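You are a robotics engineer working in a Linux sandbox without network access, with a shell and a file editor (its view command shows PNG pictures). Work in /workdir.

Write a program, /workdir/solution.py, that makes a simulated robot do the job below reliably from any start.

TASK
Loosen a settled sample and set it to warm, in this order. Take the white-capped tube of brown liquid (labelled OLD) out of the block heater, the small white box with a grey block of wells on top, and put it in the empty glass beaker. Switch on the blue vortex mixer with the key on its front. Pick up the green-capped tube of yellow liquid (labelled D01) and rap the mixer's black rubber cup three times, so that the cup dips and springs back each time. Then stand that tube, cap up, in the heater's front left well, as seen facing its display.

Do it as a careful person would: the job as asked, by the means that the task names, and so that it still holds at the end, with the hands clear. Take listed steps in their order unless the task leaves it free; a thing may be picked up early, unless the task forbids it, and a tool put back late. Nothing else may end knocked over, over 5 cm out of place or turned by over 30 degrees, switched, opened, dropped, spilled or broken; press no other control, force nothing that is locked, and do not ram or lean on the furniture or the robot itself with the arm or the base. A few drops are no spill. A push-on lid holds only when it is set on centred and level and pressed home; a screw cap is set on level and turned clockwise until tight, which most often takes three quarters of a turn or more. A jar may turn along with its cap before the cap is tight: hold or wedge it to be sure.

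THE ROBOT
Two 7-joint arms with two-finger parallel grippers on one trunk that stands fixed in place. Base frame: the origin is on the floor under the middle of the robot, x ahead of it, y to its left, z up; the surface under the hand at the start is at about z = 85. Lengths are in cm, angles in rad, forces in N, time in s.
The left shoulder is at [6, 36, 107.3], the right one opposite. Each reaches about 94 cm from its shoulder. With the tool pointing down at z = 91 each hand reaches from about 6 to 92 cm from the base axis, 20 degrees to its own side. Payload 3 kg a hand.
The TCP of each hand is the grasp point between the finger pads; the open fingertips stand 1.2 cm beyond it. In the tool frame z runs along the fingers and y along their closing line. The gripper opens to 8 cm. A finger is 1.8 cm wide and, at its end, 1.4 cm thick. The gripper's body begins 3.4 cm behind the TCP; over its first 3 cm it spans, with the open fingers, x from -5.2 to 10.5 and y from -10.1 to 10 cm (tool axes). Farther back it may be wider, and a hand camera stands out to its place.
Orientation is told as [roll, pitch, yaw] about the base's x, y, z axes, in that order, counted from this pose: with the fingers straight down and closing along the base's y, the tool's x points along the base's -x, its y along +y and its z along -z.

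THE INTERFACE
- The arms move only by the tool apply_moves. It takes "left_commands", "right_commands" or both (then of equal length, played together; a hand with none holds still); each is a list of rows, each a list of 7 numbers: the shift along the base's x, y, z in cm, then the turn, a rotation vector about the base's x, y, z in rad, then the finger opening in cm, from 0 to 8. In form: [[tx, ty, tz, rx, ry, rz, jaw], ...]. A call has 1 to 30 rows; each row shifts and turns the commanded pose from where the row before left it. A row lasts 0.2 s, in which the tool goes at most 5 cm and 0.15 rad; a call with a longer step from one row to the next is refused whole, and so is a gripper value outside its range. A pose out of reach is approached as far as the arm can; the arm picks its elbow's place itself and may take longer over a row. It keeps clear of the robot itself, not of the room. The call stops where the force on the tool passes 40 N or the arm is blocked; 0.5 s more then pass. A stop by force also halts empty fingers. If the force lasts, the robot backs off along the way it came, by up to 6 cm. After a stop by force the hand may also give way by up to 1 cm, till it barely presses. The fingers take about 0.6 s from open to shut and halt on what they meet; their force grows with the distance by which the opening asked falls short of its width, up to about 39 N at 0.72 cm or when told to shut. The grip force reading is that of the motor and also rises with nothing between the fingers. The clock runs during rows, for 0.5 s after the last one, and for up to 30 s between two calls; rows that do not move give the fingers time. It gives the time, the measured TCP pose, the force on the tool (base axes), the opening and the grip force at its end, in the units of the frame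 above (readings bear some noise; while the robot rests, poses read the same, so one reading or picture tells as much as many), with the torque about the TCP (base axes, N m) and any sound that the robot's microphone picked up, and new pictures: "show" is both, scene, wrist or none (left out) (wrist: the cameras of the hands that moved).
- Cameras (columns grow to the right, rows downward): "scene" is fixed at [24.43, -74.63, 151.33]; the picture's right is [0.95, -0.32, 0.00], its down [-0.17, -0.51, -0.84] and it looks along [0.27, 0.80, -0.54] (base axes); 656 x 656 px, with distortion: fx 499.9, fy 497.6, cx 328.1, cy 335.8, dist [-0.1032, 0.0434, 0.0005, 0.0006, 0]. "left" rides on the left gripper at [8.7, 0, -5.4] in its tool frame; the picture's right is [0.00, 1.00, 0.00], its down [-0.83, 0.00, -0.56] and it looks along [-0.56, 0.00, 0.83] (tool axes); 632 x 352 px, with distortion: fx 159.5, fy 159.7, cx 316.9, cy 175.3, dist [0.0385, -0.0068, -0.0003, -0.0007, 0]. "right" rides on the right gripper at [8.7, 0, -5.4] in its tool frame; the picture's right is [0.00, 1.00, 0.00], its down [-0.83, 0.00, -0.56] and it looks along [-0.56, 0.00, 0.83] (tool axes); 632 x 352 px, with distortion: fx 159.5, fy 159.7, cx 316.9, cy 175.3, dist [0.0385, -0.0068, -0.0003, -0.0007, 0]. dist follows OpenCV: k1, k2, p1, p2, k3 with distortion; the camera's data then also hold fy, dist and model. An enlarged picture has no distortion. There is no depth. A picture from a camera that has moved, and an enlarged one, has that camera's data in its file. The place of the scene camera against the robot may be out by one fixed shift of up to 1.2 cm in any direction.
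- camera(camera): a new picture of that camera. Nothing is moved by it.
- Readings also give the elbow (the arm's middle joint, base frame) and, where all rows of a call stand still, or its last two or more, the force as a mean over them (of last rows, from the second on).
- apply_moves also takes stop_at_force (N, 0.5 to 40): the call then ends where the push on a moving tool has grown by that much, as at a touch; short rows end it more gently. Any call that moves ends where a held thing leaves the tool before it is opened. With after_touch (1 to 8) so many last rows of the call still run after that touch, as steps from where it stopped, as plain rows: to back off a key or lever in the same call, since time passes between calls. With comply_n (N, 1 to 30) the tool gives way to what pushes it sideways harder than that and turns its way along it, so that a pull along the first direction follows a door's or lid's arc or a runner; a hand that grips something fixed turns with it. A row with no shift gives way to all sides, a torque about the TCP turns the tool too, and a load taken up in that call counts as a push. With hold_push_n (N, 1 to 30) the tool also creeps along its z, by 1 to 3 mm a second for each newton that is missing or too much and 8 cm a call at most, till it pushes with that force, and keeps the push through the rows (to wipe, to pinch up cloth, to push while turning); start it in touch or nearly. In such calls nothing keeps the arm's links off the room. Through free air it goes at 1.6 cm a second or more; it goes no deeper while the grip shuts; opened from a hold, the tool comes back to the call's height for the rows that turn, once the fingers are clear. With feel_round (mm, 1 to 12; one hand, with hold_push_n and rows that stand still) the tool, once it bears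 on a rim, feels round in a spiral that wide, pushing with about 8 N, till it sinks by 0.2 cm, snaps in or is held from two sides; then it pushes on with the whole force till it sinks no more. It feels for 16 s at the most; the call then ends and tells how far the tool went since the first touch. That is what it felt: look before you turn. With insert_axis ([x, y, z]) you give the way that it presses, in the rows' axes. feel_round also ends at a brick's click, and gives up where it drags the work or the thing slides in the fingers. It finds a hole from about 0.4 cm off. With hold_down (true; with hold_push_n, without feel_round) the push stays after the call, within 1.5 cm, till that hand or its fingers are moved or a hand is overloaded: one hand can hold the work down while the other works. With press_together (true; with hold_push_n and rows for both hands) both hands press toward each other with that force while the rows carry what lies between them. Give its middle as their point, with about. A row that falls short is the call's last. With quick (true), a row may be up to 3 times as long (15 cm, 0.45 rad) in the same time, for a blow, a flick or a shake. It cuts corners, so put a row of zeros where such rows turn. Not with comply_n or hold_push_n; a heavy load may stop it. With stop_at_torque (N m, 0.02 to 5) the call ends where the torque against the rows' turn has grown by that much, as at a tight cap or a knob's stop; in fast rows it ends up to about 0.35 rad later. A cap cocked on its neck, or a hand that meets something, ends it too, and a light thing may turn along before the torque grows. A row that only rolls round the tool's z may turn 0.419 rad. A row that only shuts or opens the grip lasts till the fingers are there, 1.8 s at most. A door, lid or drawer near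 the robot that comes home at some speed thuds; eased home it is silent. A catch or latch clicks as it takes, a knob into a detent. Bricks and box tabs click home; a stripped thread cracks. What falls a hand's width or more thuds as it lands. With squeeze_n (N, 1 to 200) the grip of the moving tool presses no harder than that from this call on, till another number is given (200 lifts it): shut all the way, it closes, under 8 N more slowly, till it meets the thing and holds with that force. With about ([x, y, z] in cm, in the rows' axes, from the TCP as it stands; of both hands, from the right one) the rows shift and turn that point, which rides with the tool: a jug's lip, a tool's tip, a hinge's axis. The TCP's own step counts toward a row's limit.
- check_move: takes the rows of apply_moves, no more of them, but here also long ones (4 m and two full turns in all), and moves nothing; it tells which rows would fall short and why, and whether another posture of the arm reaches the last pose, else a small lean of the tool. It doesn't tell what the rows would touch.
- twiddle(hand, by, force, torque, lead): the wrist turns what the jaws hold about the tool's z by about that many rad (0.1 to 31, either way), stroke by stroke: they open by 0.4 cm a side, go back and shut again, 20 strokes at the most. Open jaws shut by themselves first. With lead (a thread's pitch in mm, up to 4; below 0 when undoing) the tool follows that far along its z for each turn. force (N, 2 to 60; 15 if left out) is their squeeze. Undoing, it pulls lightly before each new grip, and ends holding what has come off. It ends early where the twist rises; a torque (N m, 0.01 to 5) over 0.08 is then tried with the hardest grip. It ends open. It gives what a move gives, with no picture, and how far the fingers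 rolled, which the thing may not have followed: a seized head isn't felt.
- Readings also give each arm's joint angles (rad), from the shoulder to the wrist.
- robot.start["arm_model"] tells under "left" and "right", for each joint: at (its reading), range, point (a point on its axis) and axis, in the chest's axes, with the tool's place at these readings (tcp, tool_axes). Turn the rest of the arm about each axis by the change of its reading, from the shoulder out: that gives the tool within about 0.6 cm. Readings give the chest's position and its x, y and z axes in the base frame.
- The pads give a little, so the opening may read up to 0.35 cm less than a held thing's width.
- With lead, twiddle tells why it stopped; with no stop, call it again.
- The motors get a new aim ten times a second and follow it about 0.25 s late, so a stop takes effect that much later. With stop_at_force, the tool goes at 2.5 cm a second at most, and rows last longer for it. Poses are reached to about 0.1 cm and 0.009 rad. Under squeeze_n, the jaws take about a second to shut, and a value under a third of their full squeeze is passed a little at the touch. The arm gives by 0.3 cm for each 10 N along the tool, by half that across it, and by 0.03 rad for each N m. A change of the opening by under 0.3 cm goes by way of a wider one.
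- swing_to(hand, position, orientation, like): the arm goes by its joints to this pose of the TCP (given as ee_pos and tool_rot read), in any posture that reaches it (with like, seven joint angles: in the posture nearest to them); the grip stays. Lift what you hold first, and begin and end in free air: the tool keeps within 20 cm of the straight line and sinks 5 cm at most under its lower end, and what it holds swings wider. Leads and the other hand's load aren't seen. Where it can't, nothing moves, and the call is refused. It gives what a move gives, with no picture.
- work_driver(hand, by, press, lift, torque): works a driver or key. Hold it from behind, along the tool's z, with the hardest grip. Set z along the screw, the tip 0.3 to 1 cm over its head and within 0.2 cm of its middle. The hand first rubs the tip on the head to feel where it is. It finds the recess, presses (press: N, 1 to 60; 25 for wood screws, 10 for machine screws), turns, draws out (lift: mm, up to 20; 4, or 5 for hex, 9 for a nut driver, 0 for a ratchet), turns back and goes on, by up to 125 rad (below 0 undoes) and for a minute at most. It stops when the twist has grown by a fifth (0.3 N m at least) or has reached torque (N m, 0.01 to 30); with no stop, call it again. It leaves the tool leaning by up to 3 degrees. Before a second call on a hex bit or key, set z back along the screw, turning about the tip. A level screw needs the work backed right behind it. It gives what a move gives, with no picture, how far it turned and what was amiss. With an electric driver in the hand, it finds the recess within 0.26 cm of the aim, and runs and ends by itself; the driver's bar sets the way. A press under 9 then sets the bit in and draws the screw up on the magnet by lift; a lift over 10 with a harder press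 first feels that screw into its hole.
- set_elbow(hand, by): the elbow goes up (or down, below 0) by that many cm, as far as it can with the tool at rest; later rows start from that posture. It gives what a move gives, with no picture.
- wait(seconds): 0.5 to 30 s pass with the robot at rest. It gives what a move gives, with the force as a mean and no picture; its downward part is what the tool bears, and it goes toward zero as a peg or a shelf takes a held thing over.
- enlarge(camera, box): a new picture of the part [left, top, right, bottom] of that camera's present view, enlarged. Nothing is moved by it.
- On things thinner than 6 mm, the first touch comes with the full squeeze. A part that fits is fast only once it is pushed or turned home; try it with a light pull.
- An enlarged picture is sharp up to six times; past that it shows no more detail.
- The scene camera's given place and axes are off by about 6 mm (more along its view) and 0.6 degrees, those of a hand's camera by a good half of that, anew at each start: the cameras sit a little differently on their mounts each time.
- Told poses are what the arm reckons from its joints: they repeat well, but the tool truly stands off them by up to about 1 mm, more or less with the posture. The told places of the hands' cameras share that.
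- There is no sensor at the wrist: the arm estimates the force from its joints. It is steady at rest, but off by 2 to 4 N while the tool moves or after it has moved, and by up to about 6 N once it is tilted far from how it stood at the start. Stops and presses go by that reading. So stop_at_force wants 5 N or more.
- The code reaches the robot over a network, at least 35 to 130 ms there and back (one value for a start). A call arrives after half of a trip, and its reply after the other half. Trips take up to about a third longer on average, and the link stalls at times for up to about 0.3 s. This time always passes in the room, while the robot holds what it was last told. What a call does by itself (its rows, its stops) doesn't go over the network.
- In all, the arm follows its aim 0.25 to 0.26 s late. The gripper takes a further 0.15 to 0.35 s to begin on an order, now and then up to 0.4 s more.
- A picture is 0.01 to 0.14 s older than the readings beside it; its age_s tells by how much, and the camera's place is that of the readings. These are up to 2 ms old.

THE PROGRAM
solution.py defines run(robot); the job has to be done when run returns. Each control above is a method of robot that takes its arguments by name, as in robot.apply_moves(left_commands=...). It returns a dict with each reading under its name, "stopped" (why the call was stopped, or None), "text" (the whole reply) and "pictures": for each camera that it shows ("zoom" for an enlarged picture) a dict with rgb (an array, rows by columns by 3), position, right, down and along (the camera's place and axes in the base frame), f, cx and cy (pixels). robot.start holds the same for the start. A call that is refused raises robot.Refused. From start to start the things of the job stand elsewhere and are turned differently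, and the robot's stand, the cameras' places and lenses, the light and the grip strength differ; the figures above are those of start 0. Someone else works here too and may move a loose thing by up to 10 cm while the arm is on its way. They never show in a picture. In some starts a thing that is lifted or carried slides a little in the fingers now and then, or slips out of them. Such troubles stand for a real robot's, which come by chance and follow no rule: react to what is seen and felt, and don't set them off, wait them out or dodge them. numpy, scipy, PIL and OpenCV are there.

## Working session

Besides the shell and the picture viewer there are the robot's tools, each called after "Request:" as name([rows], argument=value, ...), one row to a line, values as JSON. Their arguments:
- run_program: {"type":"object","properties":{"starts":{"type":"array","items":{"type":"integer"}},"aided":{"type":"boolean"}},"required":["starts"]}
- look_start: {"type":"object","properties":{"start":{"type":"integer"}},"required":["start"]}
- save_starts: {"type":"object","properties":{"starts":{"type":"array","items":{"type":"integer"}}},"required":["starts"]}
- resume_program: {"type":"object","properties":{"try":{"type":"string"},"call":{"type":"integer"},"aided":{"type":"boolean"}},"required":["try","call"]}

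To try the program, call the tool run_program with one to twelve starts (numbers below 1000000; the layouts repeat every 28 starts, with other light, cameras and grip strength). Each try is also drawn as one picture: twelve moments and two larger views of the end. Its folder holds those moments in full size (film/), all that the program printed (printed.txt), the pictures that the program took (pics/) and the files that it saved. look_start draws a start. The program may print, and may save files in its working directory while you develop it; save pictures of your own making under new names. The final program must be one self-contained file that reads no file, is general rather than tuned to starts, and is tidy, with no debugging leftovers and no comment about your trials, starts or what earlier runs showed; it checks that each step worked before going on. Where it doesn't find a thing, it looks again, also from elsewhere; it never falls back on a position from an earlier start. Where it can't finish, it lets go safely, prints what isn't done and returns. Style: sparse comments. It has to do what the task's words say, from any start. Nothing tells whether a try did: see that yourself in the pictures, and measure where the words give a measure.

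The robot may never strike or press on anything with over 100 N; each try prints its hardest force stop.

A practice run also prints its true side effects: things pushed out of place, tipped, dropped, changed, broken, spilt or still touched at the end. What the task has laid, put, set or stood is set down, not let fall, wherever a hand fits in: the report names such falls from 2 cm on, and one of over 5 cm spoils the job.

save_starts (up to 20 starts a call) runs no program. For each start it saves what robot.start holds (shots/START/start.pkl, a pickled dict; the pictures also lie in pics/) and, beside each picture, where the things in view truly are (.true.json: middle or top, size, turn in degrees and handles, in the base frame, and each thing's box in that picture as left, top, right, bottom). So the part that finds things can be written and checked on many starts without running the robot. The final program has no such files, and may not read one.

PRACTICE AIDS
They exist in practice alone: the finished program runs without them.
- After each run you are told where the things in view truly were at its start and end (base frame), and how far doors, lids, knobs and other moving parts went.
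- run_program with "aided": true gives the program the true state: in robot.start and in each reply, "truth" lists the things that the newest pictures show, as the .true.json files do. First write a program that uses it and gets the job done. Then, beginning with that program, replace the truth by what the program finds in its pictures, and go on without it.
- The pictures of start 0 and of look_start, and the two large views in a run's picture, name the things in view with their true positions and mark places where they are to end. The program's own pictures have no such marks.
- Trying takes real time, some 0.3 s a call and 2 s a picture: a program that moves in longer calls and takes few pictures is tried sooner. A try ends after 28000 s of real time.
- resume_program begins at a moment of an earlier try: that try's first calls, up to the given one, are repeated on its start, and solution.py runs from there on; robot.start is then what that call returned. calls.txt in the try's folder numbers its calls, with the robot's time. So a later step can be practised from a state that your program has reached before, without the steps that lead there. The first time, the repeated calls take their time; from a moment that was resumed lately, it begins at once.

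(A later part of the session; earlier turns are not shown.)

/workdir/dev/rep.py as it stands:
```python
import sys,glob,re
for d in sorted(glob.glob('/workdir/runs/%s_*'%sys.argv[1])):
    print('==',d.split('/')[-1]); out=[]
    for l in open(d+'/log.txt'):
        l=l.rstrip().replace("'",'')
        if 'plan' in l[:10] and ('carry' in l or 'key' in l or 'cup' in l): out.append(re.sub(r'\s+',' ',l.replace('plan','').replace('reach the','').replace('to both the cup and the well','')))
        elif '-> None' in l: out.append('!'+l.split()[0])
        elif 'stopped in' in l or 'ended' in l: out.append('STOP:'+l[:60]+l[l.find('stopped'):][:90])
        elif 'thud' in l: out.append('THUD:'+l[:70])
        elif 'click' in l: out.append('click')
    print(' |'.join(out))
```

View /workdir/dev/m.png

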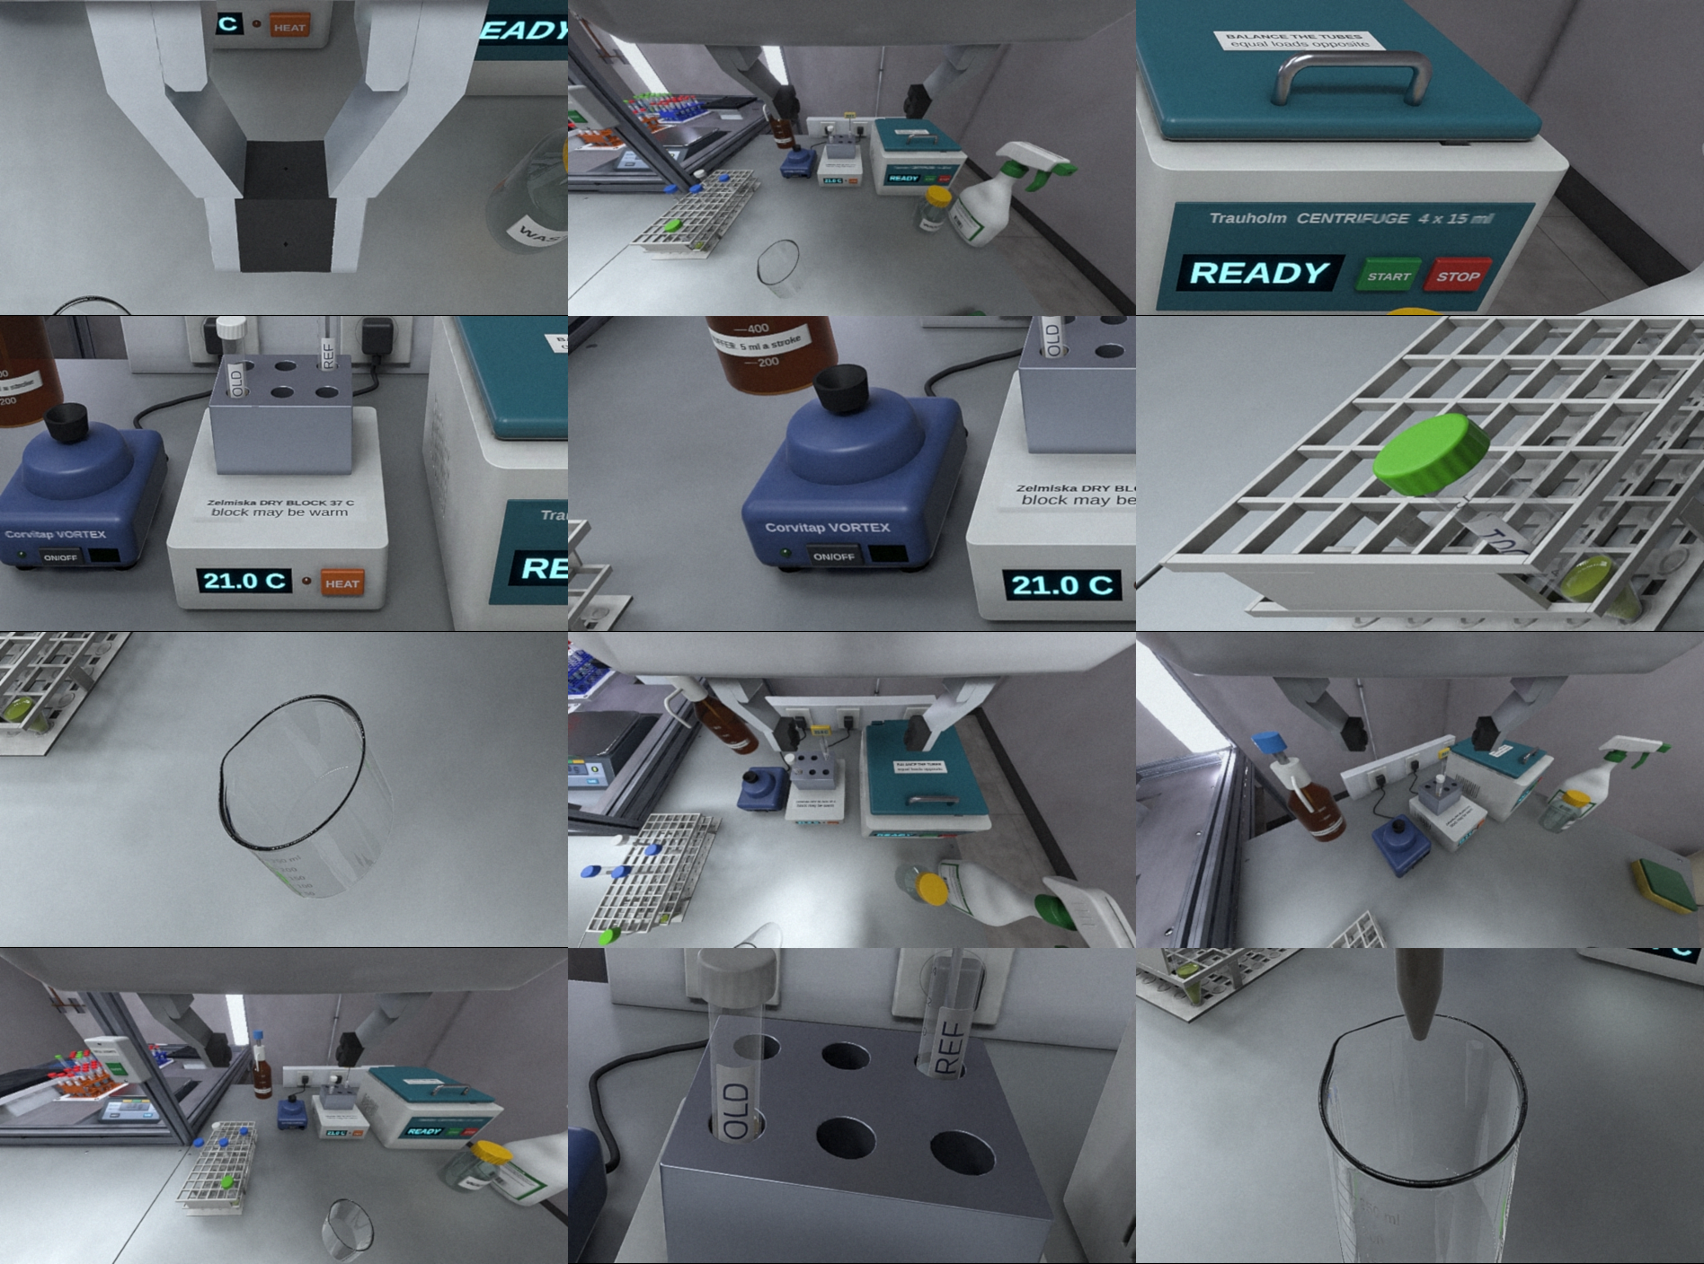

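Request:
run_program(starts=[24,7,30,101,202,303,404,505,606,707])

```text
start 24: the program ran to its end; ended at 136 s after 92 calls; force stops 0; side effects: none; picture: runs/014_start24/film.png
truly, at the start (base frame, cm): waste tube middle [93.0, -7.5, 98.5], turned -90.0 degrees; lab beaker middle [63.2, -18.8, 89.7], turned -135.0 degrees; vortex mixer key middle [85.9, 6.5, 87.6], slid to -0.0 (shut 0.0, open 0.2); test tube middle [61.1, 20.8, 91.2], turned -90.0 degrees; vortex cup middle [93.0, 6.5, 95.5], slid to -0.0 (shut 0.0, open 0.3); front left heater well top [93.0, -7.5, 92.6], turned -90.0 degrees; tube cap middle [61.1, 20.8, 96.7], turned -90.0 degrees; bottle cap middle [68.0, -36.0, 97.6], turned -90.0 degrees; spray bottle trigger middle [63.3, -47.0, 107.5], turned to -0.0 degrees (shut 0.0, open 20.0); cell light button middle [75.9, 44.0, 114.0], slid to -0.0 (shut 0.0, open 0.2); tube cap middle [71.0, 24.9, 96.7], turned -118.0 degrees; tube cap middle [71.0, 31.2, 96.7], turned -140.0 degrees; waste bottle middle [68.0, -36.0, 91.7], turned -90.0 degrees; tube cap middle [93.0, -7.5, 104.0], turned -90.0 degrees; heater key middle [81.9, -15.7, 88.8], slid to -0.0 (shut 0.0, open 0.2); centrifuge start key middle [77.8, -39.5, 94.0], slid to -0.0 (shut 0.0, open 0.2)
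truly, at the end (base frame, cm): waste tube middle [63.3, -18.9, 91.3], turned -91.0 degrees; lab beaker middle [63.2, -18.8, 89.7], turned -135.0 degrees; vortex mixer key middle [85.9, 6.5, 87.6], slid to -0.0 (shut 0.0, open 0.2); test tube middle [93.0, -7.4, 98.5], turned -118.0 degrees; vortex cup middle [93.0, 6.5, 95.5], slid to -0.0 (shut 0.0, open 0.3); front left heater well top [93.0, -7.5, 92.6], turned -90.0 degrees; spray bottle trigger middle [63.3, -47.0, 107.5], turned to -0.0 degrees (shut 0.0, open 20.0); sponge middle [46.5, -34.5, 86.6]; bottle cap middle [68.0, -36.0, 97.6], turned -90.0 degrees
truly, parts that move: vortex mixer key slides from 0 (shut) to 2 (open) mm: -0 at the start, -0 to -0 on the way, -0 at the end; vortex cup slides from 0 (shut) to 3 (open) mm: -0 at the start, -0 to -0 on the way, -0 at the end; spray bottle trigger turns from 0 (shut) to 20 (open) degrees: -0 at the start, -0 to -0 on the way, -0 at the end; cell light button slides from 0 (shut) to 2 (open) mm: -0 at the start, -0 to -0 on the way, -0 at the end; heater key slides from 0 (shut) to 2 (open) mm: -0 at the start, -0 to -0 on the way, -0 at the end; centrifuge start key slides from 0 (shut) to 2 (open) mm: -0 at the start, -0 to -0 on the way, -0 at the end; centrifuge stop key slides from 0 (shut) to 2 (open) mm: -0 at the start, -0 to -0 on the way, -0 at the end; centrifuge lid turns from 0 (shut) to 95 (open) degrees: -0 at the start, -0 to -0 on the way, -0 at the end
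not done: []

start 7: the program ran to its end; ended at 126 s after 104 calls; force stops 0; side effects: none; picture: runs/014_start7/film.png
truly, at the start (base frame, cm): waste tube middle [78.0, -22.5, 98.5], turned -90.0 degrees; lab beaker middle [51.4, -41.1, 89.7], turned -39.0 degrees; vortex mixer key middle [70.9, -8.5, 87.6], slid to -0.0 (shut 0.0, open 0.2); test tube middle [46.1, 5.8, 91.2], turned -90.0 degrees; vortex cup middle [78.0, -8.5, 95.5], slid to -0.0 (shut 0.0, open 0.3); front left heater well top [78.0, -22.5, 92.6], turned -90.0 degrees; cell light button middle [60.8, 29.0, 114.0], slid to -0.0 (shut 0.0, open 0.2); tube cap middle [46.1, 5.8, 96.7], turned -90.0 degrees; tube cap middle [56.0, 10.0, 96.7], turned -118.0 degrees; tube cap middle [56.0, 16.2, 96.7], turned -140.0 degrees; tube cap middle [60.0, 5.8, 96.7], turned -43.0 degrees; tube cap middle [62.0, 14.1, 96.7], turned -136.0 degrees; bottle cap middle [53.0, -51.0, 97.6], turned -90.0 degrees; tube cap middle [78.0, -22.5, 104.0], turned -90.0 degrees; empty tube middle [56.0, 10.0, 91.2], turned -118.0 degrees; spray bottle trigger middle [48.3, -62.0, 107.5], turned to -0.0 degrees (shut 0.0, open 20.0)
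truly, at the end (base frame, cm): waste tube middle [51.5, -40.9, 91.3], turned -138.0 degrees; lab beaker middle [51.4, -41.0, 89.7], turned -39.0 degrees; vortex mixer key middle [70.9, -8.5, 87.6], slid to -0.0 (shut 0.0, open 0.2); test tube middle [78.0, -22.6, 98.5], turned -126.0 degrees; vortex cup middle [78.0, -8.5, 95.5], slid to -0.0 (shut 0.0, open 0.3); front left heater well top [78.0, -22.5, 92.6], turned -90.0 degrees; spray bottle trigger middle [48.3, -62.0, 107.5], turned to -0.0 degrees (shut 0.0, open 20.0); cell light button middle [60.8, 29.0, 114.0], slid to -0.0 (shut 0.0, open 0.2); tube cap middle [51.5, -40.9, 96.8], turned -138.0 degrees; bottle cap middle [53.0, -51.0, 97.6], turned -90.0 degrees; sponge middle [31.5, -49.5, 86.6]; waste bottle middle [53.0, -51.0, 91.7], turned -90.0 degrees; spray bottle middle [52.0, -62.0, 98.5], turned 0.0 degrees; tube cap middle [56.0, 16.2, 96.7], turned -140.0 degrees; stirring rod middle [30.5, -20.0, 85.3], turned -84.0 degrees
truly, parts that move: vortex mixer key slides from 0 (shut) to 2 (open) mm: -0 at the start, -0 to -0 on the way, -0 at the end; vortex cup slides from 0 (shut) to 3 (open) mm: -0 at the start, -0 to -0 on the way, -0 at the end; cell light button slides from 0 (shut) to 2 (open) mm: -0 at the start, -0 to -0 on the way, -0 at the end; spray bottle trigger turns from 0 (shut) to 20 (open) degrees: -0 at the start, -0 to -0 on the way, -0 at the end; heater key slides from 0 (shut) to 2 (open) mm: -0 at the start, -0 to -0 on the way, -0 at the end; centrifuge lid turns from 0 (shut) to 95 (open) degrees: -0 at the start, -0 to -0 on the way, -0 at the end; centrifuge start key slides from 0 (shut) to 2 (open) mm: -0 at the start, -0 to -0 on the way, -0 at the end; dispenser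 plunger slides from 0 (shut) to 28 (open) mm: -0 at the start, -0 to -0 on the way, -0 at the end
not done: []

start 30: the program ran to its end; ended at 118 s after 89 calls; force stops 0; side effects: none; picture: runs/014_start30/film.png
truly, at the start (base frame, cm): waste tube middle [83.0, -7.5, 98.5], turned -90.0 degrees; lab beaker middle [56.1, -15.7, 89.7], turned -61.0 degrees; vortex mixer key middle [75.9, 6.5, 87.6], slid to -0.0 (shut 0.0, open 0.2); test tube middle [51.1, 20.8, 91.2], turned -90.0 degrees; vortex cup middle [83.0, 6.5, 95.5], slid to -0.0 (shut 0.0, open 0.3); front left heater well top [83.0, -7.5, 92.6], turned -90.0 degrees; cell light button middle [65.9, 44.0, 114.0], slid to -0.0 (shut 0.0, open 0.2); tube cap middle [61.0, 24.9, 96.7], turned -118.0 degrees; tube cap middle [61.0, 31.2, 96.7], turned -140.0 degrees; tube cap middle [51.1, 20.8, 96.7], turned -90.0 degrees; tube cap middle [67.0, 29.1, 96.7], turned -136.0 degrees; tube cap middle [65.0, 20.8, 96.7], turned -43.0 degrees; bottle cap middle [58.0, -36.0, 97.6], turned -90.0 degrees; empty tube middle [61.0, 24.9, 91.2], turned -118.0 degrees; empty tube middle [61.0, 31.2, 91.2], turned -140.0 degrees; tube cap middle [83.0, -7.5, 104.0], turned -90.0 degrees
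truly, at the end (base frame, cm): waste tube middle [56.6, -15.6, 91.3], turned -88.0 degrees; lab beaker middle [56.2, -15.6, 89.7], turned -61.0 degrees; vortex mixer key middle [75.9, 6.5, 87.6], slid to -0.0 (shut 0.0, open 0.2); test tube middle [82.9, -7.5, 98.5], turned -123.0 degrees; vortex cup middle [83.0, 6.5, 95.5], slid to -0.0 (shut 0.0, open 0.3); front left heater well top [83.0, -7.5, 92.6], turned -90.0 degrees; spray bottle trigger middle [53.3, -47.0, 107.5], turned to -0.0 degrees (shut 0.0, open 20.0); cell light button middle [65.9, 44.0, 114.0], slid to -0.0 (shut 0.0, open 0.2); bottle cap middle [58.0, -36.0, 97.6], turned -90.0 degrees; sponge middle [36.5, -34.5, 86.6]; spray bottle middle [57.0, -47.0, 98.5], turned 0.0 degrees; tube cap middle [61.0, 31.2, 96.7], turned -140.0 degrees; tube cap middle [61.0, 24.9, 96.7], turned -118.0 degrees; waste bottle middle [58.0, -36.0, 91.7], turned -90.0 degrees; tube cap middle [56.6, -15.6, 96.8], turned -88.0 degrees; empty tube middle [61.0, 31.2, 91.2], turned -140.0 degrees
truly, parts that move: vortex mixer key slides from 0 (shut) to 2 (open) mm: -0 at the start, -0 to -0 on the way, -0 at the end; vortex cup slides from 0 (shut) to 3 (open) mm: -0 at the start, -0 to -0 on the way, -0 at the end; cell light button slides from 0 (shut) to 2 (open) mm: -0 at the start, -0 to -0 on the way, -0 at the end; spray bottle trigger turns from 0 (shut) to 20 (open) degrees: -0 at the start, -0 to -0 on the way, -0 at the end; heater key slides from 0 (shut) to 2 (open) mm: -0 at the start, -0 to -0 on the way, -0 at the end; centrifuge lid turns from 0 (shut) to 95 (open) degrees: -0 at the start, -0 to -0 on the way, -0 at the end; centrifuge start key slides from 0 (shut) to 2 (open) mm: -0 at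 the start, -0 to -0 on the way, -0 at the end; centrifuge stop key slides from 0 (shut) to 2 (open) mm: -0 at the start, -0 to -0 on the way, -0 at the end
not done: []

start 101: the program ran to its end; ended at 111 s after 88 calls; force stops 0; side effects: none; picture: runs/014_start101/film.png
truly, at the start (base frame, cm): waste tube middle [78.0, -22.5, 98.5], turned -90.0 degrees; lab beaker middle [43.7, -36.0, 89.7], turned -95.0 degrees; vortex mixer key middle [70.9, -8.5, 87.6], slid to -0.0 (shut 0.0, open 0.2); test tube middle [46.1, 5.8, 91.2], turned -90.0 degrees; vortex cup middle [78.0, -8.5, 95.5], slid to -0.0 (shut 0.0, open 0.3); front left heater well top [78.0, -22.5, 92.6], turned -90.0 degrees; cell light button middle [60.8, 29.0, 114.0], slid to -0.0 (shut 0.0, open 0.2); tube cap middle [56.0, 10.0, 96.7], turned -118.0 degrees; tube cap middle [56.0, 16.2, 96.7], turned -140.0 degrees; tube cap middle [46.1, 5.8, 96.7], turned -90.0 degrees; bottle cap middle [53.0, -51.0, 97.6], turned -90.0 degrees; tube cap middle [60.0, 5.8, 96.7], turned -43.0 degrees; tube cap middle [62.0, 14.1, 96.7], turned -136.0 degrees; spray bottle trigger middle [48.3, -62.0, 107.5], turned to -0.0 degrees (shut 0.0, open 20.0); empty tube middle [56.0, 10.0, 91.2], turned -118.0 degrees; empty tube middle [56.0, 16.2, 91.2], turned -140.0 degrees
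truly, at the end (base frame, cm): waste tube middle [43.9, -36.2, 91.3], turned -101.0 degrees; lab beaker middle [43.8, -36.1, 89.7], turned -96.0 degrees; vortex mixer key middle [70.9, -8.5, 87.6], slid to -0.0 (shut 0.0, open 0.2); test tube middle [78.0, -22.6, 98.5], turned -126.0 degrees; vortex cup middle [78.0, -8.5, 95.5], slid to -0.0 (shut 0.0, open 0.3); front left heater well top [78.0, -22.5, 92.6], turned -90.0 degrees; tube cap middle [43.9, -36.2, 96.8], turned -101.0 degrees; spray bottle trigger middle [48.3, -62.0, 107.5], turned to -0.0 degrees (shut 0.0, open 20.0); cell light button middle [60.8, 29.0, 114.0], slid to -0.0 (shut 0.0, open 0.2); bottle cap middle [53.0, -51.0, 97.6], turned -90.0 degrees; sponge middle [31.5, -49.5, 86.6]; waste bottle middle [53.0, -51.0, 91.7], turned -90.0 degrees; spray bottle middle [52.0, -62.0, 98.5], turned 0.0 degrees; tube cap middle [56.0, 16.2, 96.7], turned -140.0 degrees; stirring rod middle [30.5, -20.0, 85.3], turned -84.0 degrees
truly, parts that move: vortex mixer key slides from 0 (shut) to 2 (open) mm: -0 at the start, -0 to -0 on the way, -0 at the end; vortex cup slides from 0 (shut) to 3 (open) mm: -0 at the start, -0 to -0 on the way, -0 at the end; cell light button slides from 0 (shut) to 2 (open) mm: -0 at the start, -0 to -0 on the way, -0 at the end; spray bottle trigger turns from 0 (shut) to 20 (open) degrees: -0 at the start, -0 to -0 on the way, -0 at the end; centrifuge start key slides from 0 (shut) to 2 (open) mm: -0 at the start, -0 to -0 on the way, -0 at the end; centrifuge stop key slides from 0 (shut) to 2 (open) mm: -0 at the start, -0 to -0 on the way, -0 at the end; centrifuge lid turns from 0 (shut) to 95 (open) degrees: -0 at the start, -0 to -0 on the way, -0 at the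 end; heater key slides from 0 (shut) to 2 (open) mm: -0 at the start, -0 to -0 on the way, -0 at the end
not done: []

start 202: the program ran to its end; ended at 98 s after 77 calls; force stops 0; side effects: none; picture: runs/014_start202/film.png
truly, at the start (base frame, cm): waste tube middle [78.0, -22.5, 98.5], turned -90.0 degrees; lab beaker middle [50.1, -4.1, 89.7], turned 82.0 degrees; vortex mixer key middle [70.9, -8.5, 87.6], slid to -0.0 (shut 0.0, open 0.2); test tube middle [46.1, 5.8, 91.2], turned -90.0 degrees; vortex cup middle [78.0, -8.5, 95.5], slid to -0.0 (shut 0.0, open 0.3); front left heater well top [78.0, -22.5, 92.6], turned -90.0 degrees; cell light button middle [60.9, 29.0, 114.0], slid to -0.0 (shut 0.0, open 0.2); tube cap middle [56.0, 16.2, 96.7], turned -140.0 degrees; tube cap middle [46.1, 5.8, 96.7], turned -90.0 degrees; tube cap middle [56.0, 9.9, 96.7], turned -118.0 degrees; tube cap middle [62.0, 14.1, 96.7], turned -136.0 degrees; tube cap middle [60.0, 5.8, 96.7], turned -43.0 degrees; empty tube middle [56.0, 16.2, 91.2], turned -140.0 degrees; empty tube middle [56.0, 9.9, 91.2], turned -118.0 degrees; tube cap middle [78.0, -22.5, 104.0], turned -90.0 degrees; balance tube middle [62.0, 14.1, 91.2], turned -136.0 degrees
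truly, at the end (base frame, cm): waste tube middle [50.2, -3.6, 91.3], turned -64.0 degrees; lab beaker middle [50.1, -4.0, 89.7], turned 82.0 degrees; vortex mixer key middle [70.9, -8.5, 87.6], slid to -0.0 (shut 0.0, open 0.2); test tube middle [78.0, -22.6, 98.5], turned -66.0 degrees; vortex cup middle [78.0, -8.5, 95.5], slid to -0.0 (shut 0.0, open 0.3); front left heater well top [78.0, -22.5, 92.6], turned -90.0 degrees; spray bottle trigger middle [48.3, -62.0, 107.5], turned to -0.0 degrees (shut 0.0, open 20.0); cell light button middle [60.9, 29.0, 114.0], slid to -0.0 (shut 0.0, open 0.2); bottle cap middle [53.0, -51.0, 97.6], turned -90.0 degrees; sponge middle [31.5, -49.5, 86.6]; waste bottle middle [53.0, -51.0, 91.7], turned -90.0 degrees; spray bottle middle [52.0, -62.0, 98.5], turned 0.0 degrees; tube cap middle [56.0, 16.2, 96.7], turned -140.0 degrees; stirring rod middle [30.5, -20.0, 85.3], turned -84.0 degrees
truly, parts that move: vortex mixer key slides from 0 (shut) to 2 (open) mm: -0 at the start, -0 to -0 on the way, -0 at the end; vortex cup slides from 0 (shut) to 3 (open) mm: -0 at the start, -0 to -0 on the way, -0 at the end; cell light button slides from 0 (shut) to 2 (open) mm: -0 at the start, -0 to -0 on the way, -0 at the end; heater key slides from 0 (shut) to 2 (open) mm: -0 at the start, -0 to -0 on the way, -0 at the end; spray bottle trigger turns from 0 (shut) to 20 (open) degrees: -0 at the start, -0 to -0 on the way, -0 at the end; centrifuge lid turns from 0 (shut) to 95 (open) degrees: -0 at the start, -0 to -0 on the way, -0 at the end; centrifuge start key slides from 0 (shut) to 2 (open) mm: -0 at the start, -0 to -0 on the way, -0 at the end; dispenser plunger slides from 0 (shut) to 28 (open) mm: -0 at the start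, -0 to -0 on the way, -0 at the end
not done: []

start 303: the program ran to its end; ended at 117 s after 88 calls; force stops 0; side effects: none; picture: runs/014_start303/film.png
truly, at the start (base frame, cm): waste tube middle [78.0, -27.5, 98.5], turned -90.0 degrees; lab beaker middle [50.6, -27.8, 89.7], turned 4.0 degrees; vortex mixer key middle [70.9, -13.5, 87.6], slid to -0.0 (shut 0.0, open 0.2); test tube middle [46.1, 0.8, 91.2], turned -90.0 degrees; vortex cup middle [78.0, -13.5, 95.5], slid to -0.0 (shut 0.0, open 0.3); front left heater well top [78.0, -27.5, 92.6], turned -90.0 degrees; tube cap middle [56.0, 4.9, 96.7], turned -118.0 degrees; cell light button middle [60.9, 24.0, 114.0], slid to -0.0 (shut 0.0, open 0.2); tube cap middle [46.1, 0.8, 96.7], turned -90.0 degrees; tube cap middle [60.0, 0.8, 96.7], turned -43.0 degrees; tube cap middle [56.0, 11.2, 96.7], turned -140.0 degrees; tube cap middle [62.0, 9.1, 96.7], turned -136.0 degrees; empty tube middle [56.0, 4.9, 91.2], turned -118.0 degrees; bottle cap middle [53.0, -56.0, 97.6], turned -90.0 degrees; empty tube middle [60.0, 0.8, 91.2], turned -43.0 degrees; empty tube middle [56.0, 11.2, 91.2], turned -140.0 degrees
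truly, at the end (base frame, cm): waste tube middle [50.9, -27.8, 91.3], turned -87.0 degrees; lab beaker middle [50.7, -27.8, 89.7], turned 4.0 degrees; vortex mixer key middle [70.9, -13.5, 87.6], slid to -0.0 (shut 0.0, open 0.2); test tube middle [77.9, -27.6, 98.5], turned -126.0 degrees; vortex cup middle [78.0, -13.5, 95.5], slid to -0.0 (shut 0.0, open 0.3); front left heater well top [78.0, -27.5, 92.6], turned -90.0 degrees; cell light button middle [60.9, 24.0, 114.0], slid to -0.0 (shut 0.0, open 0.2); tube cap middle [50.9, -27.8, 96.8], turned -87.0 degrees; spray bottle trigger middle [48.3, -67.0, 107.5], turned to -0.0 degrees (shut 0.0, open 20.0); bottle cap middle [53.0, -56.0, 97.6], turned -90.0 degrees; sponge middle [31.5, -54.5, 86.6]; stirring rod middle [30.5, -25.0, 85.3], turned -84.0 degrees; waste bottle middle [53.0, -56.0, 91.7], turned -90.0 degrees; spray bottle middle [52.0, -67.0, 98.5], turned 0.0 degrees
truly, parts that move: vortex mixer key slides from 0 (shut) to 2 (open) mm: -0 at the start, -0 to -0 on the way, -0 at the end; vortex cup slides from 0 (shut) to 3 (open) mm: -0 at the start, -0 to -0 on the way, -0 at the end; cell light button slides from 0 (shut) to 2 (open) mm: -0 at the start, -0 to -0 on the way, -0 at the end; spray bottle trigger turns from 0 (shut) to 20 (open) degrees: -0 at the start, -0 to -0 on the way, -0 at the end; heater key slides from 0 (shut) to 2 (open) mm: -0 at the start, -0 to -0 on the way, -0 at the end; centrifuge start key slides from 0 (shut) to 2 (open) mm: -0 at the start, -0 to -0 on the way, -0 at the end; centrifuge lid turns from 0 (shut) to 95 (open) degrees: -0 at the start, -0 to -0 on the way, -0 at the end; dispenser plunger slides from 0 (shut) to 28 (open) mm: -0 at the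 start, -0 to -0 on the way, -0 at the end
not done: []

start 404: the program ran to its end; ended at 116 s after 88 calls; force stops 0; side effects: none; picture: runs/014_start404/film.png
truly, at the start (base frame, cm): waste tube middle [78.0, -22.5, 98.5], turned -90.0 degrees; lab beaker middle [51.0, -31.9, 89.7], turned -158.0 degrees; vortex mixer key middle [70.9, -8.5, 87.6], slid to -0.0 (shut 0.0, open 0.2); test tube middle [46.1, 5.8, 91.2], turned -90.0 degrees; vortex cup middle [78.0, -8.5, 95.5], slid to -0.0 (shut 0.0, open 0.3); front left heater well top [78.0, -22.5, 92.6], turned -90.0 degrees; cell light button middle [60.9, 29.0, 114.0], slid to -0.0 (shut 0.0, open 0.2); tube cap middle [56.0, 16.2, 96.7], turned -140.0 degrees; tube cap middle [62.0, 14.1, 96.7], turned -136.0 degrees; tube cap middle [56.0, 9.9, 96.7], turned -118.0 degrees; tube cap middle [60.0, 5.8, 96.7], turned -43.0 degrees; tube cap middle [46.1, 5.8, 96.7], turned -90.0 degrees; empty tube middle [56.0, 16.2, 91.2], turned -140.0 degrees; balance tube middle [62.0, 14.1, 91.2], turned -136.0 degrees; empty tube middle [56.0, 9.9, 91.2], turned -118.0 degrees; empty tube middle [60.0, 5.8, 91.2], turned -43.0 degrees
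truly, at the end (base frame, cm): waste tube middle [50.9, -32.0, 91.3], turned -96.0 degrees; lab beaker middle [51.0, -31.9, 89.7], turned -158.0 degrees; vortex mixer key middle [70.9, -8.5, 87.6], slid to -0.0 (shut 0.0, open 0.2); test tube middle [77.9, -22.5, 98.5], turned -127.0 degrees; vortex cup middle [78.0, -8.5, 95.5], slid to -0.0 (shut 0.0, open 0.3); front left heater well top [78.0, -22.5, 92.6], turned -90.0 degrees; spray bottle trigger middle [48.3, -62.0, 107.5], turned to -0.0 degrees (shut 0.0, open 20.0); cell light button middle [60.9, 29.0, 114.0], slid to -0.0 (shut 0.0, open 0.2); tube cap middle [50.9, -32.0, 96.8], turned -96.0 degrees; bottle cap middle [53.0, -51.0, 97.6], turned -90.0 degrees; sponge middle [31.5, -49.5, 86.6]; waste bottle middle [53.0, -51.0, 91.7], turned -90.0 degrees; spray bottle middle [52.0, -62.0, 98.5], turned 0.0 degrees; tube cap middle [56.0, 16.2, 96.7], turned -140.0 degrees; stirring rod middle [30.5, -20.0, 85.3], turned -84.0 degrees
truly, parts that move: vortex mixer key slides from 0 (shut) to 2 (open) mm: -0 at the start, -0 to -0 on the way, -0 at the end; vortex cup slides from 0 (shut) to 3 (open) mm: -0 at the start, -0 to -0 on the way, -0 at the end; cell light button slides from 0 (shut) to 2 (open) mm: -0 at the start, -0 to -0 on the way, -0 at the end; spray bottle trigger turns from 0 (shut) to 20 (open) degrees: -0 at the start, -0 to -0 on the way, -0 at the end; centrifuge lid turns from 0 (shut) to 95 (open) degrees: -0 at the start, -0 to -0 on the way, -0 at the end; heater key slides from 0 (shut) to 2 (open) mm: -0 at the start, -0 to -0 on the way, -0 at the end; centrifuge start key slides from 0 (shut) to 2 (open) mm: -0 at the start, -0 to -0 on the way, -0 at the end; dispenser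 plunger slides from 0 (shut) to 28 (open) mm: -0 at the start, -0 to -0 on the way, -0 at the end
not done: []

start 505: the program ran to its end; ended at 88 s after 67 calls; force stops 0; side effects: none; picture: runs/014_start505/film.png
truly, at the start (base frame, cm): waste tube middle [78.0, -22.5, 98.5], turned -90.0 degrees; lab beaker middle [40.2, -12.1, 89.7], turned -79.0 degrees; vortex mixer key middle [70.9, -8.5, 87.6], slid to -0.0 (shut 0.0, open 0.2); test tube middle [46.1, 5.8, 91.2], turned -90.0 degrees; vortex cup middle [78.0, -8.5, 95.5], slid to -0.0 (shut 0.0, open 0.3); front left heater well top [78.0, -22.5, 92.6], turned -90.0 degrees; cell light button middle [60.8, 29.0, 114.0], slid to -0.0 (shut 0.0, open 0.2); tube cap middle [62.0, 14.1, 96.7], turned -136.0 degrees; tube cap middle [56.0, 10.0, 96.7], turned -118.0 degrees; tube cap middle [56.0, 16.2, 96.7], turned -140.0 degrees; tube cap middle [60.0, 5.8, 96.7], turned -43.0 degrees; tube cap middle [46.1, 5.8, 96.7], turned -90.0 degrees; balance tube middle [62.0, 14.1, 91.2], turned -136.0 degrees; empty tube middle [56.0, 10.0, 91.2], turned -118.0 degrees; empty tube middle [56.0, 16.2, 91.2], turned -140.0 degrees; empty tube middle [60.0, 5.8, 91.2], turned -43.0 degrees
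truly, at the end (base frame, cm): waste tube middle [40.2, -12.3, 91.3], turned -66.0 degrees; lab beaker middle [40.2, -12.1, 89.7], turned -79.0 degrees; vortex mixer key middle [70.9, -8.5, 87.6], slid to -0.0 (shut 0.0, open 0.2); test tube middle [46.1, 5.8, 91.2], turned -90.0 degrees; vortex cup middle [78.0, -8.5, 95.5], slid to -0.0 (shut 0.0, open 0.3); front left heater well top [78.0, -22.5, 92.6], turned -90.0 degrees; vortex mixer middle [78.0, -8.5, 89.5], turned -90.0 degrees; empty tube middle [60.0, 5.8, 91.2], turned -43.0 degrees; tube cap middle [60.0, 5.8, 96.7], turned -43.0 degrees; block heater middle [77.0, -26.0, 91.7], turned -90.0 degrees; heater key middle [66.9, -30.7, 88.8], slid to -0.0 (shut 0.0, open 0.2); empty tube middle [56.0, 10.0, 91.2], turned -118.0 degrees; test-tube rack middle [57.0, 11.0, 88.5], turned -90.0 degrees; tube cap middle [56.0, 10.0, 96.7], turned -118.0 degrees; balance tube middle [62.0, 14.1, 91.2], turned -136.0 degrees; tube cap middle [62.0, 14.1, 96.7], turned -136.0 degrees
truly, parts that move: vortex mixer key slides from 0 (shut) to 2 (open) mm: -0 at the start, -0 to -0 on the way, -0 at the end; vortex cup slides from 0 (shut) to 3 (open) mm: -0 at the start, -0 to -0 on the way, -0 at the end; cell light button slides from 0 (shut) to 2 (open) mm: -0 at the start, -0 to -0 on the way, -0 at the end; spray bottle trigger turns from 0 (shut) to 20 (open) degrees: -0 at the start, -0 to -0 on the way, -0 at the end; heater key slides from 0 (shut) to 2 (open) mm: -0 at the start, -0 to -0 on the way, -0 at the end; centrifuge start key slides from 0 (shut) to 2 (open) mm: -0 at the start, -0 to -0 on the way, -0 at the end; centrifuge lid turns from 0 (shut) to 95 (open) degrees: -0 at the start, -0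 to -0 on the way, -0 at the end; dispenser plunger slides from 0 (shut) to 28 (open) mm: -0 at the start, -0 to -0 on the way, -0 at the end
stopped: Stuck("the mixer's lamp does not light")
not done: ['switch on the mixer', 'rap the cup three times', 'stand D01 in the front left well']

start 606: the program ran to its end; ended at 98 s after 81 calls; force stops 0; side effects: none; picture: runs/014_start606/film.png
truly, at the start (base frame, cm): waste tube middle [78.0, -27.5, 98.5], turned -90.0 degrees; lab beaker middle [43.4, -12.5, 89.7], turned 120.0 degrees; vortex mixer key middle [70.9, -13.5, 87.6], slid to -0.0 (shut 0.0, open 0.2); test tube middle [46.1, 0.8, 91.2], turned -90.0 degrees; vortex cup middle [78.0, -13.5, 95.5], slid to -0.0 (shut 0.0, open 0.3); front left heater well top [78.0, -27.5, 92.6], turned -90.0 degrees; tube cap middle [46.1, 0.8, 96.7], turned -90.0 degrees; tube cap middle [56.0, 5.0, 96.7], turned -118.0 degrees; tube cap middle [56.0, 11.2, 96.7], turned -140.0 degrees; tube cap middle [78.0, -27.5, 104.0], turned -90.0 degrees; tube cap middle [60.0, 0.8, 96.7], turned -43.0 degrees; empty tube middle [56.0, 5.0, 91.2], turned -118.0 degrees; cell light button middle [60.8, 24.0, 114.0], slid to -0.0 (shut 0.0, open 0.2); empty tube middle [56.0, 11.2, 91.2], turned -140.0 degrees; tube cap middle [62.0, 9.1, 96.7], turned -136.0 degrees; bottle cap middle [53.0, -56.0, 97.6], turned -90.0 degrees
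truly, at the end (base frame, cm): waste tube middle [43.3, -12.2, 91.3], turned -54.0 degrees; lab beaker middle [43.4, -12.4, 89.7], turned 120.0 degrees; vortex mixer key middle [70.9, -13.5, 87.6], slid to -0.0 (shut 0.0, open 0.2); test tube middle [78.0, -27.5, 98.5], turned -126.0 degrees; vortex cup middle [78.0, -13.5, 95.5], slid to -0.0 (shut 0.0, open 0.3); front left heater well top [78.0, -27.5, 92.6], turned -90.0 degrees; cell light button middle [60.8, 24.0, 114.0], slid to -0.0 (shut 0.0, open 0.2); spray bottle trigger middle [48.3, -67.0, 107.5], turned to -0.0 degrees (shut 0.0, open 20.0); bottle cap middle [53.0, -56.0, 97.6], turned -90.0 degrees; sponge middle [31.5, -54.5, 86.6]; tube cap middle [43.3, -12.2, 96.8], turned -54.0 degrees; stirring rod middle [30.5, -25.0, 85.3], turned -84.0 degrees; waste bottle middle [53.0, -56.0, 91.7], turned -90.0 degrees; spray bottle middle [52.0, -67.0, 98.5], turned 0.0 degrees
truly, parts that move: vortex mixer key slides from 0 (shut) to 2 (open) mm: -0 at the start, -0 to -0 on the way, -0 at the end; vortex cup slides from 0 (shut) to 3 (open) mm: -0 at the start, -0 to -0 on the way, -0 at the end; cell light button slides from 0 (shut) to 2 (open) mm: -0 at the start, -0 to -0 on the way, -0 at the end; heater key slides from 0 (shut) to 2 (open) mm: -0 at the start, -0 to -0 on the way, -0 at the end; spray bottle trigger turns from 0 (shut) to 20 (open) degrees: -0 at the start, -0 to -0 on the way, -0 at the end; centrifuge lid turns from 0 (shut) to 95 (open) degrees: -0 at the start, -0 to -0 on the way, -0 at the end; centrifuge start key slides from 0 (shut) to 2 (open) mm: -0 at the start, -0 to -0 on the way, -0 at the end; dispenser plunger slides from 0 (shut) to 28 (open) mm: -0 at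 the start, -0 to -0 on the way, -0 at the end
not done: []

start 707: the program ran to its end; ended at 115 s after 88 calls; force stops 0; side effects: none; picture: runs/014_start707/film.png
truly, at the start (base frame, cm): waste tube middle [78.0, -22.5, 98.5], turned -90.0 degrees; lab beaker middle [51.4, -41.1, 89.7], turned -39.0 degrees; vortex mixer key middle [70.9, -8.5, 87.6], slid to -0.0 (shut 0.0, open 0.2); test tube middle [46.1, 5.8, 91.2], turned -90.0 degrees; vortex cup middle [78.0, -8.5, 95.5], slid to -0.0 (shut 0.0, open 0.3); front left heater well top [78.0, -22.5, 92.6], turned -90.0 degrees; cell light button middle [60.8, 29.0, 114.0], slid to -0.0 (shut 0.0, open 0.2); tube cap middle [56.0, 16.2, 96.7], turned -140.0 degrees; tube cap middle [62.0, 14.1, 96.7], turned -136.0 degrees; tube cap middle [56.0, 10.0, 96.7], turned -118.0 degrees; tube cap middle [60.0, 5.8, 96.7], turned -43.0 degrees; tube cap middle [46.1, 5.8, 96.7], turned -90.0 degrees; bottle cap middle [53.0, -51.0, 97.6], turned -90.0 degrees; spray bottle trigger middle [48.3, -62.0, 107.5], turned to -0.0 degrees (shut 0.0, open 20.0); empty tube middle [56.0, 16.2, 91.2], turned -140.0 degrees; balance tube middle [62.0, 14.1, 91.2], turned -136.0 degrees
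truly, at the end (base frame, cm): waste tube middle [51.2, -41.1, 91.3], turned -148.0 degrees; lab beaker middle [51.3, -41.1, 89.7], turned -39.0 degrees; vortex mixer key middle [70.9, -8.5, 87.6], slid to -0.0 (shut 0.0, open 0.2); test tube middle [78.0, -22.6, 98.5], turned -126.0 degrees; vortex cup middle [78.0, -8.5, 95.5], slid to -0.0 (shut 0.0, open 0.3); front left heater well top [78.0, -22.5, 92.6], turned -90.0 degrees; spray bottle trigger middle [48.3, -62.0, 107.5], turned to -0.0 degrees (shut 0.0, open 20.0); cell light button middle [60.8, 29.0, 114.0], slid to -0.0 (shut 0.0, open 0.2); tube cap middle [51.2, -41.1, 96.8], turned -148.0 degrees; bottle cap middle [53.0, -51.0, 97.6], turned -90.0 degrees; sponge middle [31.5, -49.5, 86.6]; waste bottle middle [53.0, -51.0, 91.7], turned -90.0 degrees; spray bottle middle [52.0, -62.0, 98.5], turned 0.0 degrees; tube cap middle [56.0, 16.2, 96.7], turned -140.0 degrees; stirring rod middle [30.5, -20.0, 85.3], turned -84.0 degrees
truly, parts that move: vortex mixer key slides from 0 (shut) to 2 (open) mm: -0 at the start, -0 to -0 on the way, -0 at the end; vortex cup slides from 0 (shut) to 3 (open) mm: -0 at the start, -0 to -0 on the way, -0 at the end; cell light button slides from 0 (shut) to 2 (open) mm: -0 at the start, -0 to -0 on the way, -0 at the end; spray bottle trigger turns from 0 (shut) to 20 (open) degrees: -0 at the start, -0 to -0 on the way, -0 at the end; centrifuge start key slides from 0 (shut) to 2 (open) mm: -0 at the start, -0 to -0 on the way, -0 at the end; heater key slides from 0 (shut) to 2 (open) mm: -0 at the start, -0 to -0 on the way, -0 at the end; centrifuge lid turns from 0 (shut) to 95 (open) degrees: -0 at the start, -0 to -0 on the way, -0 at the end; dispenser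 plunger slides from 0 (shut) to 28 (open) mm: -0 at the start, -0 to -0 on the way, -0 at the end
not done: []
```

```bash
cd /workdir; python3 dev/rep.py 014 | cut -c1-330; tail -48 runs/014_start505/log.txt | cut -c1-170
```

```text
== 014_start101
 carry the OLD tube 0.01 right [-0.5, 0.0, -0.87] 10.75 | mixers key 3.58 left | mixers key 3.58 [68.66, -9.2, 88.11, 14.0, -24.0, -29.75] |click |!fit_mixer |!fit_mixer | carry D01 0.0 right [-0.5, 0.0, -0.87] | cup 0.0 20.95 0 |click |click |click
== 014_start202
 carry the OLD tube 0.02 right [-0.5, 0.0, -0.87] 10.56 | mixers key 3.71 right | mixers key 3.79 [68.74, -7.84, 88.35, -7.0, -20.0, 19.75] |click | carry D01 1.91 right [-0.5, 0.0, -0.87] | cup 0.0 21.0 0 |click |click |click
== 014_start24
 carry the OLD tube 3.54 right [-0.77, 0.0, -0.64] 18.25 | mixers key 3.1 left | mixers key 3.1 [83.87, 5.98, 88.46, -7.0, -24.0, -10.46] |click |!fit_mixer |!fit_mixer | carry D01 7.03 right [-0.77, 0.0, -0.64] | cup 5.54 25.99 18 |click |click |click
== 014_start30
 carry the OLD tube 0.01 right [-0.5, 0.0, -0.87] 20.74 | mixers key 3.19 left | mixers key 3.12 [73.85, 6.09, 88.46, -7.0, -24.0, -10.32] |click |!fit_mixer |!fit_mixer | carry D01 0.48 right [-0.57, 0.0, -0.82] | cup 0.23 28.94 0 |click |click |click
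== 014_start303
 carry the OLD tube 0.01 right [-0.5, 0.0, -0.87] 6.79 | mixers key 3.61 left | mixers key 3.61 [68.61, -14.09, 88.11, 14.0, -24.0, -30.0] |click |!fit_mixer |!fit_mixer | carry D01 0.0 right [-0.5, 0.0, -0.87] | cup 0.0 17.44 0 |click |click |click
== 014_start404
 carry the OLD tube 0.01 right [-0.5, 0.0, -0.87] 10.68 | mixers key 3.57 left | mixers key 3.58 [68.57, -9.2, 88.11, 14.0, -24.0, -29.98] |click |!fit_mixer |!fit_mixer | carry D01 0.0 right [-0.5, 0.0, -0.87] | cup 0.0 20.89 0 |click |click |click
== 014_start505
 carry the OLD tube 0.01 right [-0.5, 0.0, -0.87] 10.49 | mixers key 3.57 left | mixers key 3.53 [68.68, -9.25, 88.18, 7.0, -28.0, -20.62] |click | mixers key 3.45 [68.66, -9.23, 88.18, 7.0, -28.0, -20.38] |click | mixers key 3.51 [68.68, -9.22, 88.18, 7.0, -28.0, -20.4] |click | mixers key 3.52 [68.68, -9.22, 88.18, 7.0, -28.0,
== 014_start606
 carry the OLD tube 0.06 right [-0.5, 0.0, -0.87] -3.53 | mixers key 3.87 right | mixers key 3.98 [68.7, -14.15, 88.18, 7.0, -28.0, -20.23] |click | carry D01 2.07 right [-0.42, 0.0, -0.91] |!fit_cap | cup 0.0 17.31 0 |click |click |click
== 014_start7
 carry the OLD tube 1.16 right [-0.57, 0.0, -0.82] 10.53 | mixers key 3.57 left | mixers key 3.58 [68.66, -9.19, 88.11, 14.0, -24.0, -30.13] |click |!fit_mixer |!fit_mixer | carry D01 0.0 right [-0.5, 0.0, -0.87] |!fit_cap |!fit_cap | cup 0.0 20.82 0 |click |click |click
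== 014_start707
 carry the OLD tube 1.17 right [-0.57, 0.0, -0.82] 10.77 | mixers key 3.58 left | mixers key 3.58 [68.63, -9.19, 88.11, 14.0, -24.0, -29.6] |click | carry D01 0.0 right [-0.5, 0.0, -0.87] |!fit_cap | cup 0.0 20.95 0 |click |click |click
41 51.4 r ['go', 'travel'] 4 [40.14, -12.35, 115.11] F [-0.2, -1.4, -2.4] o 3.98 0.0   []
42 55.6 r ['go', 'park'] 18 [31.94, -40.01, 123.95] F [-1.0, 0.7, 0.2] o 3.98 0.1   []
43 60.6 l ['go', 'travel'] 22 [65.67, -8.52, 101.93] F [-2.3, 1.1, -0.7] o 0.0 13.1   []
44 enlarge ['zoom', 'see_mixer', 'switch_on']
    fit_outlines -> [77.7, -8.77, -0.62, 0.25] [0.65, 0.94, 1.0, 0.69]
    fit_mixer -> [77.7, -8.77, -0.62]
    lamp_lit -> False
    plan reach the mixer's key 3.53 [68.68, -9.25, 88.18, 7.0, -28.0, -20.62]
45 63.0 l ['go', 'travel'] 5 [67.44, -9.1, 88.21] F [-1.6, 1.5, -1.0] o 0.0 13.0   []
46 enlarge ['zoom', 'switch_on', 'work']
47 64.9 l ['switch_on', 'work', 'run'] 6 [67.47, -9.09, 88.21] F [-1.6, 0.8, -0.3] o 0.0 12.6 click  
48 66.5 l ['go', 'travel'] 5 [65.12, -8.67, 102.0] F [-0.3, 0.2, -1.4] o 0.0 12.7   []
49 enlarge ['zoom', 'see_mixer', 'switch_on']
    fit_outlines -> [77.68, -8.71, -0.38, 0.28] [0.56, 0.81, 0.77, 0.79]
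    fit_mixer -> [77.68, -8.71, -0.38]
    lamp_lit -> False
    plan reach the mixer's key 3.45 [68.66, -9.23, 88.18, 7.0, -28.0, -20.38]
50 68.7 l ['go', 'travel'] 5 [67.47, -9.19, 88.17] F [-1.8, 0.4, 0.7] o 0.0 13.0   []
51 enlarge ['zoom', 'switch_on', 'work']
52 70.6 l ['switch_on', 'work', 'run'] 6 [67.53, -9.11, 88.16] F [0.3, 0.4, -0.6] o 0.0 12.1 click  
53 72.2 l ['go', 'travel'] 5 [65.0, -8.71, 102.06] F [-1.0, 1.1, -1.9] o 0.0 12.6   []
54 enlarge ['zoom', 'see_mixer', 'switch_on']
    fit_outlines -> [77.7, -8.7, -0.4, 0.25] [0.69, 0.77, 1.0, 0.56]
    fit_mixer -> [77.7, -8.7, -0.4]
    lamp_lit -> False
    plan reach the mixer's key 3.51 [68.68, -9.22, 88.18, 7.0, -28.0, -20.4]
55 74.3 l ['go', 'travel'] 5 [67.55, -9.19, 88.14] F [-1.0, 0.6, 0.4] o 0.0 13.1   []
56 enlarge ['zoom', 'switch_on', 'work']
57 76.2 l ['switch_on', 'work', 'run'] 6 [67.53, -9.08, 88.14] F [-1.7, 0.4, -1.2] o 0.0 12.8 click  
58 77.9 l ['go', 'travel'] 5 [65.05, -8.66, 101.95] F [-0.6, 0.4, -1.1] o 0.0 13.1   []
59 enlarge ['zoom', 'see_mixer', 'switch_on']
    fit_outlines -> [77.7, -8.72, -0.46, 0.28] [0.6, 0.88, 0.62, 0.69]
    fit_mixer -> [77.7, -8.72, -0.46]
    lamp_lit -> False
    plan reach the mixer's key 3.52 [68.68, -9.22, 88.18, 7.0, -28.0, -20.46]
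60 80.1 l ['go', 'travel'] 5 [67.48, -9.25, 88.3] F [-2.2, 0.9, -0.2] o 0.0 12.1   []
61 enlarge ['zoom', 'switch_on', 'work']
62 82.0 l ['switch_on', 'work', 'run'] 6 [67.52, -9.15, 88.13] F [-1.0, 1.4, -0.5] o 0.0 13.2 click  
63 83.6 l ['go', 'travel'] 5 [65.07, -8.71, 101.96] F [-1.5, 1.4, -0.8] o 0.0 12.6   []
64 enlarge ['zoom', 'see_mixer', 'switch_on']
    fit_outlines -> [77.69, -8.7, -0.29, 0.24] [0.73, 0.83, 1.0, 0.56]
    fit_mixer -> [77.69, -8.7, -0.29]
    lamp_lit -> False
    plan reach the mixer's key 3.44 [68.67, -9.23, 88.18, 7.0, -28.0, -20.29]
65 86.0 l ['go', 'travel'] 5 [67.51, -9.15, 88.22] F [-1.1, 1.0, -0.3] o 0.0 12.6   []
66 enlarge ['zoom', 'switch_on', 'work']
67 88.0 l ['switch_on', 'work', 'run'] 6 [67.54, -9.05, 88.24] F [-0.4, 1.3, -1.0] o 0.0 12.7 click  
at {'heater': array([ 76.98457449, -26.04105066,  -0.26810063]), 'mixer': array([77.6941989 , -8.69827504, -0.29418799]), 'tube': array([46.49735709,  6.36997714,  0.    
```

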